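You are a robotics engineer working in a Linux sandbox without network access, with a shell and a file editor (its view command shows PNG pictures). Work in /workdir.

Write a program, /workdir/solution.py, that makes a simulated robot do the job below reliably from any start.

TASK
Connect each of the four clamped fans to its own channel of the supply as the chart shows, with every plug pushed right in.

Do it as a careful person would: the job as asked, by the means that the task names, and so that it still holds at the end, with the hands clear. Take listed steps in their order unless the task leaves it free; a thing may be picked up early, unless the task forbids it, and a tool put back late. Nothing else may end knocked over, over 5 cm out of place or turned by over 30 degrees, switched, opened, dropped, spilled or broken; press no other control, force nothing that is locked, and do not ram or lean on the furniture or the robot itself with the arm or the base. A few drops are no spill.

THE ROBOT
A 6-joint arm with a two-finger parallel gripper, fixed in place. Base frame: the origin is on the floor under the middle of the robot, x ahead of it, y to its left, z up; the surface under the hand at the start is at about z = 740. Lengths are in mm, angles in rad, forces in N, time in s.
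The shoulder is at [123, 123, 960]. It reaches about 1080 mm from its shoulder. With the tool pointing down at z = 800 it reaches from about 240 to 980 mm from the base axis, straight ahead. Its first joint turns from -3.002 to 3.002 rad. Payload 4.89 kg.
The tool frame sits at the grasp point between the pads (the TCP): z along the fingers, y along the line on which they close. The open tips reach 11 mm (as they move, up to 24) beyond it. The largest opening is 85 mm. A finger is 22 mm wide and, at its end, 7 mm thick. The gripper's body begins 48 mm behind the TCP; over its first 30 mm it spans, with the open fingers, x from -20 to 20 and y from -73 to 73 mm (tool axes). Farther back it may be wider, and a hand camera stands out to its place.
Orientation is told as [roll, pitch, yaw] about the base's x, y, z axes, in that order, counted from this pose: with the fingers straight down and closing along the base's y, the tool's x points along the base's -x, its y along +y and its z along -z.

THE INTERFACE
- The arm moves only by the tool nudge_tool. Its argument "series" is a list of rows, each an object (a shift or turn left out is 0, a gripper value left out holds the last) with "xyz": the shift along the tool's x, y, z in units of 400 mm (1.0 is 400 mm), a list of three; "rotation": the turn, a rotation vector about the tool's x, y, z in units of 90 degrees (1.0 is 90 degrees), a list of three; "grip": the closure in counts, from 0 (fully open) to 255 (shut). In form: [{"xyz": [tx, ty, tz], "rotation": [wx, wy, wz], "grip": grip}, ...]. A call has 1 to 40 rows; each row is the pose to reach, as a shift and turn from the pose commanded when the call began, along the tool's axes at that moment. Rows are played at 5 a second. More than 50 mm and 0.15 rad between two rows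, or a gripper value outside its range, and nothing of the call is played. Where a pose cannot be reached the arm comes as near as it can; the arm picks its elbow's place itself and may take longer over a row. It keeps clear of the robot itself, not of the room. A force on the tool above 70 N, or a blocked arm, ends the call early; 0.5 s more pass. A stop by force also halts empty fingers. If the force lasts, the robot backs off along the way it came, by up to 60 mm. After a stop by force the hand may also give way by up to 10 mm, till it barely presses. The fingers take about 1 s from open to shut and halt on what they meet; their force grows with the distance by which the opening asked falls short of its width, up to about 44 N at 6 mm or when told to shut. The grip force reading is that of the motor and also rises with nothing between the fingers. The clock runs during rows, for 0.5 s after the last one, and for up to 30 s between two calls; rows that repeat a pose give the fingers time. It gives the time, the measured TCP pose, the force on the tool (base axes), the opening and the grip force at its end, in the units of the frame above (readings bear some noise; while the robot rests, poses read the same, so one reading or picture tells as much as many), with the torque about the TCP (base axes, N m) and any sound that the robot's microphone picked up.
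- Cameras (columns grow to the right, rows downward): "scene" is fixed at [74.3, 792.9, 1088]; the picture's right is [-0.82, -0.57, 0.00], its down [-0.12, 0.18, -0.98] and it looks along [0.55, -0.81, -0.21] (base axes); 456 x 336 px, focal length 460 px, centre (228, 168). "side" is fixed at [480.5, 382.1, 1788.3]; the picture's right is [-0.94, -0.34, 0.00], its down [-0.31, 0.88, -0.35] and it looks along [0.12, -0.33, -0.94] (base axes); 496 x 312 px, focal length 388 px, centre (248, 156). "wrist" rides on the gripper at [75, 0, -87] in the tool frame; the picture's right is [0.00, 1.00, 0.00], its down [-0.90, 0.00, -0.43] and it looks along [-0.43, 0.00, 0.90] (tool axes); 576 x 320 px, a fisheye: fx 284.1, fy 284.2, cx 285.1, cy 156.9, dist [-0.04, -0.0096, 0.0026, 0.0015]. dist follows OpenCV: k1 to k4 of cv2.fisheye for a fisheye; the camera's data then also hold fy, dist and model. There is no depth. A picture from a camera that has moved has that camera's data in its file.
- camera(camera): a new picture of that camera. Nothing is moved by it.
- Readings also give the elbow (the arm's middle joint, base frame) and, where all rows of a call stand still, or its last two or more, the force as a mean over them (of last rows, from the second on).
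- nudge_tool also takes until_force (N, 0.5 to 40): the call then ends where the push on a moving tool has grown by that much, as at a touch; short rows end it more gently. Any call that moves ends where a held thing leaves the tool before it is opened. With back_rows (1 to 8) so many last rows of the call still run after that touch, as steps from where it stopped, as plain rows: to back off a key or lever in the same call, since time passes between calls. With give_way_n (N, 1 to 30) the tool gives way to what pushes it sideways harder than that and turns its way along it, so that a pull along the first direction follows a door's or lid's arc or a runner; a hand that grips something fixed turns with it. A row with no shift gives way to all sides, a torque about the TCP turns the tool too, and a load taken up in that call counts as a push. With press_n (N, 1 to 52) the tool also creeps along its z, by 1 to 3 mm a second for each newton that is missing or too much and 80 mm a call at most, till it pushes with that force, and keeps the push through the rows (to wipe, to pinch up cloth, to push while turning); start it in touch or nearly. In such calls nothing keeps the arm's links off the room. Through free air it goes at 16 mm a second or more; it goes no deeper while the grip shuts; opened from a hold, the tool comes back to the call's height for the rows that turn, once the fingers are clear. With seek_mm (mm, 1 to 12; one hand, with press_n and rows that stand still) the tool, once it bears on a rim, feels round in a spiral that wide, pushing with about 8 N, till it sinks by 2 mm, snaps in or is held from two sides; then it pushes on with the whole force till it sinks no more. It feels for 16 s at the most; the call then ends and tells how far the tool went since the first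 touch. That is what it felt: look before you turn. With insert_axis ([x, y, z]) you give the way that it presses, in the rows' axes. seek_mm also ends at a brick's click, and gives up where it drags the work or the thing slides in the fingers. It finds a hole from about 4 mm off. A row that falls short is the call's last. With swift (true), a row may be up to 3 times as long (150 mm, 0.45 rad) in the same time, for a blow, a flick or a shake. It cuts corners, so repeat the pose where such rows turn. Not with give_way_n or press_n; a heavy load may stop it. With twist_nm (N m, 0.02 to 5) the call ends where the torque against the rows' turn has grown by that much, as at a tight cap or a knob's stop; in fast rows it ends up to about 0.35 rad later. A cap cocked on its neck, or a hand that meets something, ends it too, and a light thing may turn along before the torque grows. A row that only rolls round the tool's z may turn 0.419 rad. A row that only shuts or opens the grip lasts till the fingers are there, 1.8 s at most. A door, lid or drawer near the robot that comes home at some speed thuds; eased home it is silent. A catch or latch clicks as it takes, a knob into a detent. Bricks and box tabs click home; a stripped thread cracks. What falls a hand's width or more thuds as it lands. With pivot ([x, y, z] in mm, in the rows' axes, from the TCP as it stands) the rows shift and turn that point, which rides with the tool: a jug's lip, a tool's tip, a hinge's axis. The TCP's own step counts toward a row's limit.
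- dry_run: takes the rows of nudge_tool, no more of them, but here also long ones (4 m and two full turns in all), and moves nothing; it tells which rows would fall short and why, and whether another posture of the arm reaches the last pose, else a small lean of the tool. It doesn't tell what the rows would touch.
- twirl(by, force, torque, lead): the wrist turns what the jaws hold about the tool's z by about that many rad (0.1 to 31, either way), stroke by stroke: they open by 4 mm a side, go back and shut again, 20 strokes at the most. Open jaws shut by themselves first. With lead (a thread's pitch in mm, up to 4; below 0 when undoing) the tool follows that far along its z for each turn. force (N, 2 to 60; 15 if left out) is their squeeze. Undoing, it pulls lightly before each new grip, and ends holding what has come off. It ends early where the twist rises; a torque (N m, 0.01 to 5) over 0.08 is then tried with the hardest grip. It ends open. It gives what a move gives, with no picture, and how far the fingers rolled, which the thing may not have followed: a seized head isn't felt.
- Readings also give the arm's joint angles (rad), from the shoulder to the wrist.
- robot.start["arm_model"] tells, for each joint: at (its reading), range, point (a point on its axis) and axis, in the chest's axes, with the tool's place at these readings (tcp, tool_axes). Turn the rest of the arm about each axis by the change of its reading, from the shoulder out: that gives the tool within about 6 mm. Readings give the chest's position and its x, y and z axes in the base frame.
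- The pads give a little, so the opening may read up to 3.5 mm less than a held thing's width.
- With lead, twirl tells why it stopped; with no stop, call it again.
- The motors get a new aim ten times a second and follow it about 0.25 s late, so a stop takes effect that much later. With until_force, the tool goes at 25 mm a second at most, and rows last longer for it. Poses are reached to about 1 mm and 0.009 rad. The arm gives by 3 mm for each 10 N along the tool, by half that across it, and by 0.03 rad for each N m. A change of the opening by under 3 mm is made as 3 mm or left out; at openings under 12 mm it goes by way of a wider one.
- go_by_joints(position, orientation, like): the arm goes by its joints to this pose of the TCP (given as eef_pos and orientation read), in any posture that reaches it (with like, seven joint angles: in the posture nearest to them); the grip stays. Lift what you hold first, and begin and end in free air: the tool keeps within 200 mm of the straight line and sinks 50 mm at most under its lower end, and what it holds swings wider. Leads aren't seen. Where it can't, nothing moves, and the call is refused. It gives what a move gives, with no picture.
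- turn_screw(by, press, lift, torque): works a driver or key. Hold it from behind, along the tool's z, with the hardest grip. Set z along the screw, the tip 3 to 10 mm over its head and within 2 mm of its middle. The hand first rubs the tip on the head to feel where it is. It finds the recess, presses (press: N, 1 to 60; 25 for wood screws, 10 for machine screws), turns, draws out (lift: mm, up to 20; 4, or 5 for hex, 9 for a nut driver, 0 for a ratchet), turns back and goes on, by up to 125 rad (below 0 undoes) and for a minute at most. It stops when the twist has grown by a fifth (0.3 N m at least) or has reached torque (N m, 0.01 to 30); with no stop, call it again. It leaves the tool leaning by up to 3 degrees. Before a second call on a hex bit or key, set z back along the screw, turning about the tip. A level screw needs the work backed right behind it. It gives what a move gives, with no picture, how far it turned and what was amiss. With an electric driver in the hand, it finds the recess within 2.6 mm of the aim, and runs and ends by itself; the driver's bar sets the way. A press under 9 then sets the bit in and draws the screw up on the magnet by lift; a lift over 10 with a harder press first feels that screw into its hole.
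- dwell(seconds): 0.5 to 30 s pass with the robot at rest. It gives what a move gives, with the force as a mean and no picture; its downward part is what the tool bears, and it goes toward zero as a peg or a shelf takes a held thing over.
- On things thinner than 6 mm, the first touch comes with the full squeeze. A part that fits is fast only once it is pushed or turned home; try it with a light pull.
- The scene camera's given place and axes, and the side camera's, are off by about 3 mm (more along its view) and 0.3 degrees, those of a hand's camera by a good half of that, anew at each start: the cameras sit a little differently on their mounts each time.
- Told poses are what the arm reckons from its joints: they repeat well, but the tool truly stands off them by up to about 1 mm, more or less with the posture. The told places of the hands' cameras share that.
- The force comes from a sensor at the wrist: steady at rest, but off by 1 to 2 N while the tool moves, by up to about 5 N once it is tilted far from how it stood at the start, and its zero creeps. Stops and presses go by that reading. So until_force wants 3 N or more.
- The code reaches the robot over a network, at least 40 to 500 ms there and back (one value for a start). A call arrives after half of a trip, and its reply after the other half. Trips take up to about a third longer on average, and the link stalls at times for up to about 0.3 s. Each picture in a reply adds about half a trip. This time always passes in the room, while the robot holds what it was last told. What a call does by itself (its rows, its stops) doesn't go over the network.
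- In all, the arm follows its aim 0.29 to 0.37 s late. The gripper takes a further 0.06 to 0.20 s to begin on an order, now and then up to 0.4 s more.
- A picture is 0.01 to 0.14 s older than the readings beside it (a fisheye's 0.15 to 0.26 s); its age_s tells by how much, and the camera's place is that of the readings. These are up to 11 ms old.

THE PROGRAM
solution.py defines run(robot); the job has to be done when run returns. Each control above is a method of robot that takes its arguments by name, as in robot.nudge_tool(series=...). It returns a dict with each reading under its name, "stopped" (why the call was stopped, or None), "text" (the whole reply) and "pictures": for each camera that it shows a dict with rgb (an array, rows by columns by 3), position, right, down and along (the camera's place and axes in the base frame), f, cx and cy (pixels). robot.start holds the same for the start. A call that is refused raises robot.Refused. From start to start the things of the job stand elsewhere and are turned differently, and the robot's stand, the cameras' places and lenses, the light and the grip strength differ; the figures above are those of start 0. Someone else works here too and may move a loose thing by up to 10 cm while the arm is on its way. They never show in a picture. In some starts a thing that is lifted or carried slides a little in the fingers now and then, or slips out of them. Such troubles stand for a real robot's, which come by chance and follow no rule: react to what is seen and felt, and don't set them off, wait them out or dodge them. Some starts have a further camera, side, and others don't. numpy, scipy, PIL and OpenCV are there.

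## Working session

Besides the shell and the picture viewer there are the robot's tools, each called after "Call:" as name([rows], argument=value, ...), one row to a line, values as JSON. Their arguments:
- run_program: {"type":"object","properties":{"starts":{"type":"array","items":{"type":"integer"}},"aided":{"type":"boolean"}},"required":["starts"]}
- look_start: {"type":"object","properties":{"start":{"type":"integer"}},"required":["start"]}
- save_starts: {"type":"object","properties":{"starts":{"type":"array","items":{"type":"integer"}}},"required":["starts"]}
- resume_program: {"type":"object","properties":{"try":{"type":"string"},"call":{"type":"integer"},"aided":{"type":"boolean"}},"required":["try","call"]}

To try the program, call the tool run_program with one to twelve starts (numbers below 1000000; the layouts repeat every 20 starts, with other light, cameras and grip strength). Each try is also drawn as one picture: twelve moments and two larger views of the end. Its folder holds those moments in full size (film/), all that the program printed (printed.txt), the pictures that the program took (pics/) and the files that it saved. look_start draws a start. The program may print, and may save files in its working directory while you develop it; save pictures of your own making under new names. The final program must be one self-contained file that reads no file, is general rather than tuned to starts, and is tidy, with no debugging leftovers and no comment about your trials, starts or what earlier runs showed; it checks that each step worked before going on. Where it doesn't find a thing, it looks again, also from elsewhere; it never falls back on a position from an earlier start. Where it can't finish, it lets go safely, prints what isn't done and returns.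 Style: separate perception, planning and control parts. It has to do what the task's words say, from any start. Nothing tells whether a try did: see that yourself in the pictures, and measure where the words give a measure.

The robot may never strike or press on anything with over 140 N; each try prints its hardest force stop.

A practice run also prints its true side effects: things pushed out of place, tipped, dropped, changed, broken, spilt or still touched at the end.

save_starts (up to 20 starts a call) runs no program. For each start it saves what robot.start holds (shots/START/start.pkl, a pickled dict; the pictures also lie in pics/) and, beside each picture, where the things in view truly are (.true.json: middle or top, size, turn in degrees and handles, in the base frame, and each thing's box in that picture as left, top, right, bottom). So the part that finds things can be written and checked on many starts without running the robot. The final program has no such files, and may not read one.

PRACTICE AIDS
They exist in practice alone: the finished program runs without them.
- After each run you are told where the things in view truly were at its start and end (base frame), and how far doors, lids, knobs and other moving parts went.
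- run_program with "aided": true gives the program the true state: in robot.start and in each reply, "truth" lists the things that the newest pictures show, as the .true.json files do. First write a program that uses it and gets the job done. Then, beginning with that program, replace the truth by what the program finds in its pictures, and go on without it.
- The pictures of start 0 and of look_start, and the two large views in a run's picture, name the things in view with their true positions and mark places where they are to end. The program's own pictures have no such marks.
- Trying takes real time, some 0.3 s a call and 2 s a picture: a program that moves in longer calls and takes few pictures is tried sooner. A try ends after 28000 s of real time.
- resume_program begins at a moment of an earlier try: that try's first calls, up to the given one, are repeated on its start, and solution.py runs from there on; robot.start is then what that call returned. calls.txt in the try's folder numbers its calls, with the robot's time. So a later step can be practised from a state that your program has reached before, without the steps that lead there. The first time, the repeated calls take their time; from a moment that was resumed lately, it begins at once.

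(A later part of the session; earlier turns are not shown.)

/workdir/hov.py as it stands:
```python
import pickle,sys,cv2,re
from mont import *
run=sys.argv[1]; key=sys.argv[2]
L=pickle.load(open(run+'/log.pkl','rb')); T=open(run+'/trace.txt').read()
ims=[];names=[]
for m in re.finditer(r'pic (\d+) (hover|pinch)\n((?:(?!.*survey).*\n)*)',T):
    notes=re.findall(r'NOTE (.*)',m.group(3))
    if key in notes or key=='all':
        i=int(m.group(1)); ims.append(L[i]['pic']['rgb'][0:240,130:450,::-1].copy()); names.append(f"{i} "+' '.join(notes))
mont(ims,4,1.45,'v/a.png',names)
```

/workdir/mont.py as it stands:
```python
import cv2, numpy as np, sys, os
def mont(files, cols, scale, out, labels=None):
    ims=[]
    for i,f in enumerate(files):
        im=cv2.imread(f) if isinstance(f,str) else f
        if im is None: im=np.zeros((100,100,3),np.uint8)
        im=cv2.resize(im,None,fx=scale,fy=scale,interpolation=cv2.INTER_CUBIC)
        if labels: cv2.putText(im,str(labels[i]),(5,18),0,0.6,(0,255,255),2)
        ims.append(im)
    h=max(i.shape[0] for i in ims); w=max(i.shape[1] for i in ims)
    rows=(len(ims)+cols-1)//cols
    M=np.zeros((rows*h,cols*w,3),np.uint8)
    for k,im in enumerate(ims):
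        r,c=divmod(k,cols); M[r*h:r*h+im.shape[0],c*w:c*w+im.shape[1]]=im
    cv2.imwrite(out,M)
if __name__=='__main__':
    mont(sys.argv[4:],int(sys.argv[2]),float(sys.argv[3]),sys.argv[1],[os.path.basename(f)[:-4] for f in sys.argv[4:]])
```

Call:
run_program(starts=[211,212,213])

```text
start 211: the program ran to its end; ended at 553 s after 316 calls; force stops 0; side effects: none; picture: runs/038_start211/film.png
truly, at the start (base frame, mm): charging lead middle [719.0, 222.0, 742.0]; wide plug middle [816.0, 143.0, 745.0], turned -109.0 degrees; small plug middle [843.0, 222.0, 744.0], turned -109.0 degrees; charging lead middle [714.0, -9.0, 742.0]; wide plug middle [839.0, -7.0, 745.0], turned -70.0 degrees; small plug middle [810.0, 71.0, 744.0], turned -70.0 degrees; charging lead middle [718.0, -155.0, 742.0]; wide plug middle [835.0, -112.0, 745.0], turned -89.0 degrees; small plug middle [836.0, -196.0, 744.0], turned -89.0 degrees; charging lead middle [668.0, -357.0, 742.0]; wide plug middle [752.0, -264.0, 745.0], turned -62.0 degrees; small plug middle [791.0, -339.0, 744.0], turned -62.0 degrees
truly, at the end (base frame, mm): charging lead middle [773.0, 88.0, 769.0]; wide plug middle [875.0, -32.0, 786.0], turned -90.0 degrees; small plug middle [875.0, 205.0, 794.0], turned -90.0 degrees; charging lead middle [763.0, 66.0, 764.0]; wide plug middle [875.0, 40.0, 786.0], turned -90.0 degrees; small plug middle [875.0, 120.0, 794.0], turned -90.0 degrees; charging lead middle [772.0, -110.0, 766.0]; wide plug middle [875.0, 4.0, 786.0], turned -90.0 degrees; small plug middle [875.0, -220.0, 794.0], turned -90.0 degrees; charging lead middle [769.0, -204.0, 765.0]; wide plug middle [875.0, -104.0, 786.0], turned -90.0 degrees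; small plug middle [875.0, -305.0, 794.0], turned -90.0 degrees; channel chart middle [1171.0, -50.0, 873.0], turned -90.0 degrees
All four fans are connected as the chart shows.
real 708 cpu 40
w90 ok8.7 s255 ok6.9 s-170 ok7.4 w18 ok8.7 s170 ok6.7 w54 ok8.1 w-54 ok8.5 s-255 ok7.4

start 212: the program ran to its end; ended at 1026 s after 571 calls; force stops 0; side effects: none; picture: runs/038_start212/film.png
truly, at the start (base frame, mm): charging lead middle [526.0, 17.0, 744.0]; wide plug middle [648.0, 32.0, 746.0], turned -61.0 degrees; small plug middle [612.0, 109.0, 744.0], turned -63.0 degrees; charging lead middle [617.0, 15.0, 745.0]; wide plug middle [742.0, 13.0, 745.0], turned -73.0 degrees; small plug middle [714.0, 92.0, 744.0], turned -71.0 degrees; charging lead middle [609.0, -62.0, 745.0]; wide plug middle [731.0, -88.0, 745.0], turned -120.0 degrees; small plug middle [686.0, -158.0, 744.0], turned -123.0 degrees; charging lead middle [506.0, -232.0, 742.0]; wide plug middle [592.0, -141.0, 745.0], turned -63.0 degrees; small plug middle [630.0, -216.0, 744.0], turned -63.0 degrees
truly, at the end (base frame, mm): charging lead middle [677.0, 43.0, 763.0]; wide plug middle [775.0, 40.0, 786.0], turned -90.0 degrees; small plug middle [775.0, 120.0, 794.0], turned -90.0 degrees; charging lead middle [681.0, 93.0, 767.0]; wide plug middle [775.0, -32.0, 786.0], turned -90.0 degrees; small plug middle [775.0, 205.0, 794.0], turned -90.0 degrees; charging lead middle [674.0, -106.0, 762.0]; wide plug middle [775.0, 4.0, 785.0], turned -90.0 degrees; small plug middle [775.0, -220.0, 794.0], turned -90.0 degrees; charging lead middle [669.0, -206.0, 765.0]; wide plug middle [775.0, -104.0, 786.0], turned -90.0 degrees; small plug middle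 [775.0, -305.0, 794.0], turned -90.0 degrees; channel chart middle [1071.0, -50.0, 873.0], turned -90.0 degrees
All four fans are connected as the chart shows.
real 1271 cpu 94
w18 ok8.9 s-255 ok7.9 s-170 ok7.9 w54 land-0,-8R0:0.04 ok9.0 w-54 land0,0R9:0.20 ok9.7 w90 land-12,8R44:0.31 ok10.2 s255 ok7.5 s170 land36,-16FR0:0.24 ONTOP s255 ok8.5 s170 land0,32R36:0.62 LOST moved w18 HAUL moved moved w18 HAUL moved moved w18 land36,0R0:0.21 HIGH moved moved w18 HAUL moved moved w18 HAUL s255 ok6.8 s170 land36,0FR0:0.15 ok7.5 w18 land-0,-8R30:0.48 ok10.3

start 213: the program ran to its end; ended at 627 s after 319 calls; force stops 0; side effects: none; picture: runs/038_start213/film.png
truly, at the start (base frame, mm): charging lead middle [605.0, 332.0, 742.0]; wide plug middle [676.0, 229.0, 745.0], turned -126.0 degrees; small plug middle [725.0, 297.0, 744.0], turned -126.0 degrees; charging lead middle [667.0, 103.0, 742.0]; wide plug middle [789.0, 73.0, 745.0], turned -84.0 degrees; small plug middle [780.0, 157.0, 744.0], turned -84.0 degrees; charging lead middle [665.0, -45.0, 742.0]; wide plug middle [767.0, 27.0, 745.0], turned -74.0 degrees; small plug middle [790.0, -54.0, 744.0], turned -74.0 degrees; charging lead middle [573.0, -72.0, 743.0]; wide plug middle [694.0, -103.0, 746.0], turned -124.0 degrees; small plug middle [647.0, -173.0, 744.0], turned -123.0 degrees
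truly, at the end (base frame, mm): charging lead middle [723.0, 188.0, 770.0]; wide plug middle [825.0, 68.0, 785.0], turned -90.0 degrees; small plug middle [825.0, 305.0, 794.0], turned -90.0 degrees; charging lead middle [712.0, 173.0, 764.0]; wide plug middle [825.0, 140.0, 786.0], turned -90.0 degrees; small plug middle [825.0, 220.0, 794.0], turned -90.0 degrees; charging lead middle [723.0, -8.0, 764.0]; wide plug middle [825.0, 104.0, 786.0], turned -90.0 degrees; small plug middle [825.0, -120.0, 794.0], turned -90.0 degrees; charging lead middle [719.0, -107.0, 765.0]; wide plug middle [825.0, -4.0, 785.0], turned -90.0 degrees; small plug middle [825.0, -205.0, 794.0], turned -90.0 degrees; channel chart middle [1121.0, 68.0, 873.0], turned -90.0 degrees
All four fans are connected as the chart shows.
real 744 cpu 40
s170 ok5.8 w90 ok8.0 s-255 ok6.6 w54 ok7.8 s-170 ok6.1 w-54 ok8.7 s255 ok6.2 w18 land-24,8R44:0.33 ok8.2
```

Call:
run_program(starts=[214,215,216])

```text
start 214: the program ran to its end; ended at 662 s after 317 calls; force stops 0; side effects: none; picture: runs/039_start214/film.png
truly, at the start (base frame, mm): charging lead middle [616.0, 324.0, 742.0]; wide plug middle [722.0, 258.0, 745.0], turned -102.0 degrees; small plug middle [740.0, 341.0, 744.0], turned -102.0 degrees; charging lead middle [646.0, 145.0, 742.0]; wide plug middle [768.0, 121.0, 745.0], turned -81.0 degrees; small plug middle [755.0, 204.0, 744.0], turned -81.0 degrees; charging lead middle [636.0, -28.0, 742.0]; wide plug middle [727.0, 58.0, 745.0], turned -66.0 degrees; small plug middle [761.0, -19.0, 744.0], turned -66.0 degrees; charging lead middle [640.0, -207.0, 742.0]; wide plug middle [736.0, -128.0, 745.0], turned -70.0 degrees; small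 plug middle [765.0, -207.0, 744.0], turned -70.0 degrees
truly, at the end (base frame, mm): charging lead middle [724.0, 238.0, 766.0]; wide plug middle [825.0, 118.0, 786.0], turned -90.0 degrees; small plug middle [825.0, 355.0, 794.0], turned -90.0 degrees; charging lead middle [712.0, 228.0, 765.0]; wide plug middle [825.0, 190.0, 786.0], turned -90.0 degrees; small plug middle [825.0, 270.0, 794.0], turned -90.0 degrees; charging lead middle [723.0, 40.0, 764.0]; wide plug middle [825.0, 154.0, 786.0], turned -90.0 degrees; small plug middle [825.0, -70.0, 794.0], turned -90.0 degrees; charging lead middle [719.0, -55.0, 765.0]; wide plug middle [825.0, 46.0, 786.0], turned -90.0 degrees; small plug middle [825.0, -155.0, 794.0], turned -90.0 degrees; channel chart middle [1121.0, 100.0, 873.0], turned -90.0 degrees
All four fans are connected as the chart shows.
real 594 cpu 39
s-170 ok6.4 s255 ok6.6 s170 ok6.9 w90 ok7.9 w54 ok8.2 w-54 ok8.8 s-255 ok6.4 w18 land0,-24R0:0.12 ok8.5

start 215: the program ran to its end; ended at 635 s after 316 calls; force stops 0; side effects: none; picture: runs/039_start215/film.png
truly, at the start (base frame, mm): charging lead middle [485.0, 299.0, 742.0]; wide plug middle [586.0, 226.0, 745.0], turned -106.0 degrees; small plug middle [609.0, 306.0, 744.0], turned -106.0 degrees; charging lead middle [565.0, 158.0, 742.0]; wide plug middle [660.0, 88.0, 745.0], turned -115.0 degrees; small plug middle [694.0, 164.0, 744.0], turned -115.0 degrees; charging lead middle [476.0, -21.0, 743.0]; wide plug middle [578.0, 26.0, 745.0], turned -97.0 degrees; small plug middle [607.0, -60.0, 744.0], turned -88.0 degrees; charging lead middle [451.0, -40.0, 741.0]; wide plug middle [575.0, -22.0, 745.0], turned -101.0 degrees; small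 plug middle [558.0, -104.0, 744.0], turned -102.0 degrees
truly, at the end (base frame, mm): charging lead middle [612.0, 173.0, 764.0]; wide plug middle [725.0, 140.0, 786.0], turned -90.0 degrees; small plug middle [725.0, 220.0, 794.0], turned -90.0 degrees; charging lead middle [625.0, 181.0, 766.0]; wide plug middle [725.0, 68.0, 786.0], turned -90.0 degrees; small plug middle [725.0, 305.0, 794.0], turned -90.0 degrees; charging lead middle [622.0, -10.0, 766.0]; wide plug middle [725.0, 104.0, 786.0], turned -90.0 degrees; small plug middle [725.0, -120.0, 794.0], turned -90.0 degrees; charging lead middle [619.0, -107.0, 765.0]; wide plug middle [725.0, -4.0, 786.0], turned -90.0 degrees; small plug middle [725.0, -205.0, 794.0], turned -90.0 degrees; channel chart middle [1021.0, 50.0, 873.0], turned -90.0 degrees
All four fans are connected as the chart shows.
real 586 cpu 39
s255 ok5.8 w90 ok8.4 s-255 ok5.7 s-170 ok6.3 w-54 ok8.3 w18 ok8.3 w54 ok7.7 s170 ok6.1

start 216: the program ran to its end; ended at 586 s after 316 calls; force stops 0; side effects: none; picture: runs/039_start216/film.png
truly, at the start (base frame, mm): charging lead middle [471.0, 203.0, 743.0]; wide plug middle [595.0, 217.0, 746.0], turned -67.0 degrees; small plug middle [559.0, 292.0, 744.0], turned -64.0 degrees; charging lead middle [541.0, 143.0, 743.0]; wide plug middle [655.0, 91.0, 745.0], turned -94.0 degrees; small plug middle [661.0, 175.0, 744.0], turned -93.0 degrees; charging lead middle [574.0, 12.0, 742.0]; wide plug middle [697.0, 33.0, 745.0], turned -100.0 degrees; small plug middle [682.0, -50.0, 744.0], turned -100.0 degrees; charging lead middle [552.0, -243.0, 742.0]; wide plug middle [659.0, -178.0, 745.0], turned -79.0 degrees; small plug middle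 [675.0, -260.0, 744.0], turned -79.0 degrees
truly, at the end (base frame, mm): charging lead middle [625.0, 189.0, 766.0]; wide plug middle [725.0, 68.0, 786.0], turned -90.0 degrees; small plug middle [725.0, 305.0, 794.0], turned -90.0 degrees; charging lead middle [613.0, 168.0, 765.0]; wide plug middle [725.0, 140.0, 786.0], turned -90.0 degrees; small plug middle [725.0, 220.0, 794.0], turned -90.0 degrees; charging lead middle [623.0, -10.0, 764.0]; wide plug middle [725.0, 104.0, 786.0], turned -90.0 degrees; small plug middle [725.0, -120.0, 794.0], turned -90.0 degrees; charging lead middle [619.0, -104.0, 765.0]; wide plug middle [725.0, -4.0, 786.0], turned -90.0 degrees; small plug middle [725.0, -205.0, 794.0], turned -90.0 degrees; channel chart middle [1021.0, 50.0, 873.0], turned -90.0 degrees
All four fans are connected as the chart shows.
real 557 cpu 38
s255 ok7.5 w90 ok8.7 s-170 ok6.7 w54 ok8.9 w18 ok8.7 w-54 ok9.1 s170 ok7.2 s-255 ok6.8
```

Call:
run_program(starts=[217,218,219])

```text
start 217: the program ran to its end; ended at 682 s after 318 calls; force stops 0; side effects: none; picture: runs/040_start217/film.png
truly, at the start (base frame, mm): charging lead middle [433.0, 102.0, 743.0]; wide plug middle [549.0, 56.0, 745.0], turned -92.0 degrees; small plug middle [551.0, 140.0, 744.0], turned -92.0 degrees; charging lead middle [524.0, 57.0, 742.0]; wide plug middle [645.0, 25.0, 745.0], turned -85.0 degrees; small plug middle [638.0, 109.0, 744.0], turned -85.0 degrees; charging lead middle [525.0, -93.0, 742.0]; wide plug middle [647.0, -67.0, 745.0], turned -98.0 degrees; small plug middle [636.0, -150.0, 744.0], turned -98.0 degrees; charging lead middle [485.0, -228.0, 742.0]; wide plug middle [609.0, -245.0, 745.0], turned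 -117.0 degrees; small plug middle [570.0, -319.0, 744.0], turned -117.0 degrees
truly, at the end (base frame, mm): charging lead middle [573.0, 36.0, 770.0]; wide plug middle [675.0, -82.0, 786.0], turned -90.0 degrees; small plug middle [675.0, 155.0, 794.0], turned -90.0 degrees; charging lead middle [563.0, 39.0, 764.0]; wide plug middle [675.0, -10.0, 786.0], turned -90.0 degrees; small plug middle [675.0, 70.0, 794.0], turned -90.0 degrees; charging lead middle [572.0, -158.0, 765.0]; wide plug middle [675.0, -46.0, 786.0], turned -90.0 degrees; small plug middle [675.0, -270.0, 794.0], turned -90.0 degrees; charging lead middle [569.0, -259.0, 764.0]; wide plug middle [675.0, -154.0, 786.0], turned -90.0 degrees; small plug middle [675.0, -355.0, 794.0], turned -90.0 degrees; channel chart middle [971.0, -100.0, 873.0], turned -90.0 degrees
All four fans are connected as the chart shows.
real 610 cpu 41
w54 ok8.6 s-255 ok7.4 s-170 ok6.6 w90 ok9.1 w18 land0,-24R0:0.12 ok8.8 s170 ok6.8 s255 ok6.9 w-54 land-0,24R0:0.52 ok9.2

start 218: the program ran to its end; ended at 640 s after 316 calls; force stops 0; side effects: none; picture: runs/040_start218/film.png
truly, at the start (base frame, mm): charging lead middle [565.0, 170.0, 743.0]; wide plug middle [687.0, 155.0, 746.0], turned -77.0 degrees; small plug middle [673.0, 236.0, 745.0], turned -77.0 degrees; charging lead middle [654.0, 175.0, 743.0]; wide plug middle [746.0, 91.0, 745.0], turned -111.0 degrees; small plug middle [778.0, 169.0, 744.0], turned -113.0 degrees; charging lead middle [630.0, -123.0, 742.0]; wide plug middle [724.0, -44.0, 745.0], turned -71.0 degrees; small plug middle [755.0, -121.0, 744.0], turned -72.0 degrees; charging lead middle [587.0, -171.0, 744.0]; wide plug middle [711.0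, -177.0, 746.0], turned -113.0 degrees; small plug middle [680.0, -256.0, 744.0], turned -112.0 degrees
truly, at the end (base frame, mm): charging lead middle [725.0, 136.0, 764.0]; wide plug middle [825.0, 18.0, 786.0], turned -90.0 degrees; small plug middle [825.0, 255.0, 794.0], turned -90.0 degrees; charging lead middle [716.0, 147.0, 763.0]; wide plug middle [825.0, 90.0, 786.0], turned -90.0 degrees; small plug middle [825.0, 170.0, 794.0], turned -90.0 degrees; charging lead middle [722.0, -57.0, 765.0]; wide plug middle [825.0, 54.0, 786.0], turned -90.0 degrees; small plug middle [825.0, -170.0, 794.0], turned -90.0 degrees; charging lead middle [719.0, -154.0, 765.0]; wide plug middle [825.0, -54.0, 786.0], turned -90.0 degrees; small plug middle [825.0, -255.0, 794.0], turned -90.0 degrees; channel chart middle [1121.0, 0.0, 873.0], turned -90.0 degrees
All four fans are connected as the chart shows.
real 577 cpu 39
w18 ok8.8 w90 ok8.7 s170 ok7.0 s255 ok6.6 w54 ok9.2 w-54 ok8.6 s-170 ok7.3 s-255 ok7.1

start 219: the program ran to its end; ended at 567 s after 330 calls; force stops 0; side effects: none; picture: runs/040_start219/film.png
truly, at the start (base frame, mm): charging lead middle [567.0, 332.0, 742.0]; wide plug middle [668.0, 258.0, 745.0], turned -106.0 degrees; small plug middle [692.0, 339.0, 744.0], turned -106.0 degrees; charging lead middle [582.0, 110.0, 742.0]; wide plug middle [699.0, 67.0, 745.0], turned -91.0 degrees; small plug middle [700.0, 151.0, 744.0], turned -91.0 degrees; charging lead middle [512.0, -39.0, 742.0]; wide plug middle [626.0, 14.0, 745.0], turned -85.0 degrees; small plug middle [633.0, -70.0, 744.0], turned -85.0 degrees; charging lead middle [496.0, -196.0, 742.0]; wide plug middle [614.0, -155.0, 745.0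], turned -91.0 degrees; small plug middle [613.0, -239.0, 744.0], turned -91.0 degrees
truly, at the end (base frame, mm): charging lead middle [623.0, 186.0, 769.0]; wide plug middle [725.0, 68.0, 786.0], turned -90.0 degrees; small plug middle [725.0, 305.0, 794.0], turned -90.0 degrees; charging lead middle [613.0, 190.0, 764.0]; wide plug middle [725.0, 140.0, 786.0], turned -90.0 degrees; small plug middle [725.0, 220.0, 794.0], turned -90.0 degrees; charging lead middle [622.0, -7.0, 765.0]; wide plug middle [725.0, 104.0, 786.0], turned -90.0 degrees; small plug middle [725.0, -120.0, 794.0], turned -90.0 degrees; charging lead middle [619.0, -104.0, 765.0]; wide plug middle [725.0, -4.0, 786.0], turned -90.0 degrees; small plug middle [725.0, -205.0, 794.0], turned -90.0 degrees; channel chart middle [1021.0, 50.0, 873.0], turned -90.0 degrees
All four fans are connected as the chart shows.
real 549 cpu 39
s170 ok6.5 w90 ok8.5 w18 ok9.4 s255 ok6.5 w54 ok9.1 w-54 ok8.7 s-170 ok7.3 s-255 ok7.6
```

```bash
cd /workdir && python hov.py runs/038_start212 all; grep -E "leads|NOTE|pop|holds|plan" runs/038_start212/trace.txt | cut -c1-190 | sed -n '1,200p' | grep -v "plan " | head -90
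```

```text
    NOTE w18
    NOTE ok8.9
    leads [18] (-74,144,18;1.12) | (-58,-38,-30;1.11) (-103,-108,-30;1.10) | (-142,80,36;1.05) (-176,160,30;1.09) | (-198,-92,24;1.02) (-158,-166,24;1.08) set()
    NOTE s-255
    NOTE ok7.9
    leads [18] (-74,144,18;1.12) | (-60,-38,-30;1.15) (-103,-108,-30;1.11) | (-142,80,36;1.04) (-176,160,30;1.08) | (-196,-90,42;0.99) [-255] set()
    NOTE s-170
    NOTE ok7.9
    leads [18] (-74,142,30;1.12) | (-56,-38,-36;1.12) [-170] | (-144,62,66;1.00) (-175,160,36;1.10) | (-196,-90,42;0.90) [-255] set()
    NOTE w54
    NOTE land-0,-8R0:0.04
    NOTE ok9.0
    leads [18] (-74,142,36;1.12) | [54] [-170] | (-133,67,84;0.86) (-175,160,42;1.09) | (-198,-90,48;0.89) [-255] set()
    NOTE w-54
    NOTE land0,0R9:0.20
    NOTE ok9.7
    leads [18] (-74,142,36;1.11) | [54] [-170] | (-133,67,84;0.86) (-175,160,42;1.08) | [-54] [-255] set()
    NOTE w90
    NOTE land-12,8R44:0.31
    NOTE ok10.2
    leads [18] (-74,142,42;1.11) | [54] [-170] | [90] (-175,158,48;1.11) | [-54] [-255] set()
    NOTE s255
    NOTE ok7.5
    leads [18] [255] | [54] [-170] | [90] (-175,158,48;0.90) | [-54] [-255] set()
    NOTE s170
    NOTE land36,-16FR0:0.24
    NOTE ONTOP
[231] t=433.2 [742.6, -219.9, 1039.3] [0.005, 0.249, -0.002] F[1.4, -0.2, -0.2] gap 84.8 pop 
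    holds fan 1 from the left 0.0
    leads [18] (-76,217,36;1.14) | [54] [-170] | [90] (-175,158,48;0.97) | [-54] [-255] set()
    NOTE s255
    NOTE ok8.5
    leads [18] [255] | [54] [-170] | [90] (-170,163,54;1.02) | [-54] [-255] set()
    NOTE s170
    NOTE land0,32R36:0.62
    NOTE LOST
[284] t=525.6 [745.0, -219.9, 1039.3] [0.0, 0.251, 0.004] F[1.5, 0.2, -0.5] gap 85.1 pop 
    holds channel 3 0.375
    holds fan 1 from the left 0.0
    leads (-10,42,0;0.64) (-50,204,24;1.14) | [54] [-170] | [90] (-169,175,54;1.07) | [-54] [-255] set()
    NOTE moved
    NOTE w18
    NOTE HAUL
    leads (-10,42,-6;0.74) (-50,204,24;1.11) | [54] [-170] | [90] (-170,175,60;1.06) | [-54] [-255] set()
    NOTE moved
    leads (-10,43,0;0.64) (-50,204,24;1.11) | [54] [-170] | [90] (-170,175,60;1.08) | [-54] [-255] set()
    NOTE moved
    NOTE w18
    NOTE HAUL
    leads (-10,42,0;0.66) (-50,202,18;1.11) | [54] [-170] | [90] (-170,174,60;1.08) | [-54] [-255] set()
    NOTE moved
    leads (-10,42,0;0.62) (-50,204,24;1.12) | [54] [-170] | [90] (-170,174,60;1.09) | [-54] [-255] set()
    NOTE moved
    NOTE w18
    NOTE land36,0R0:0.21
    NOTE HIGH
    leads (-10,43,0;0.69) (-50,204,24;1.11) | [54] [-170] | [90] (-170,175,60;1.08) | [-54] [-255] set()
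    NOTE moved
    leads (-10,42,0;0.65) (-49,204,24;1.10) | [54] [-170] | [90] (-170,174,60;1.09) | [-54] [-255] set()
    NOTE moved
    NOTE w18
    NOTE HAUL
    leads (-10,44,6;0.68) (-50,204,24;1.11) | [54] [-170] | [90] (-170,174,60;1.07) | [-54] [-255] set()
    NOTE moved
    leads (-10,42,0;0.65) (-50,204,24;1.09) | [54] [-170] | [90] (-169,175,54;1.08) | [-54] [-255] set()
    NOTE moved
    NOTE w18
    NOTE HAUL
[400] t=717.2 [594.3, 14.6, 770.9] [-0.002, 0.005, 0.363] F[1.0, -0.6, -0.8] gap 2.3 pop 
    leads (-115,52,-18;0.95) (-73,187,6;1.10) | [54] [-170] | [90] (-170,175,60;1.01) | [-54] [-255] set()
    NOTE s255
    NOTE ok6.8
    leads (-112,54,-36;0.88) [255] | [54] [-170] | [90] (-170,175,60;1.02) | [-54] [-255] set()
    NOTE s170
    NOTE land36,0FR0:0.15
    NOTE ok7.5
    leads (-94,58,-108;0.68) [255] | [54] [-170] | [90] [170] | [-54] [-255] set()
    NOTE w18
    NOTE land-0,-8R30:0.48
    NOTE ok10.3
    leads [18] [255] | [54] [-170] | [90] [170] | [-54] [-255] set()
    leads [18] [255] | [54] [-170] | [90] [170] | [-54] [-255] set()
```

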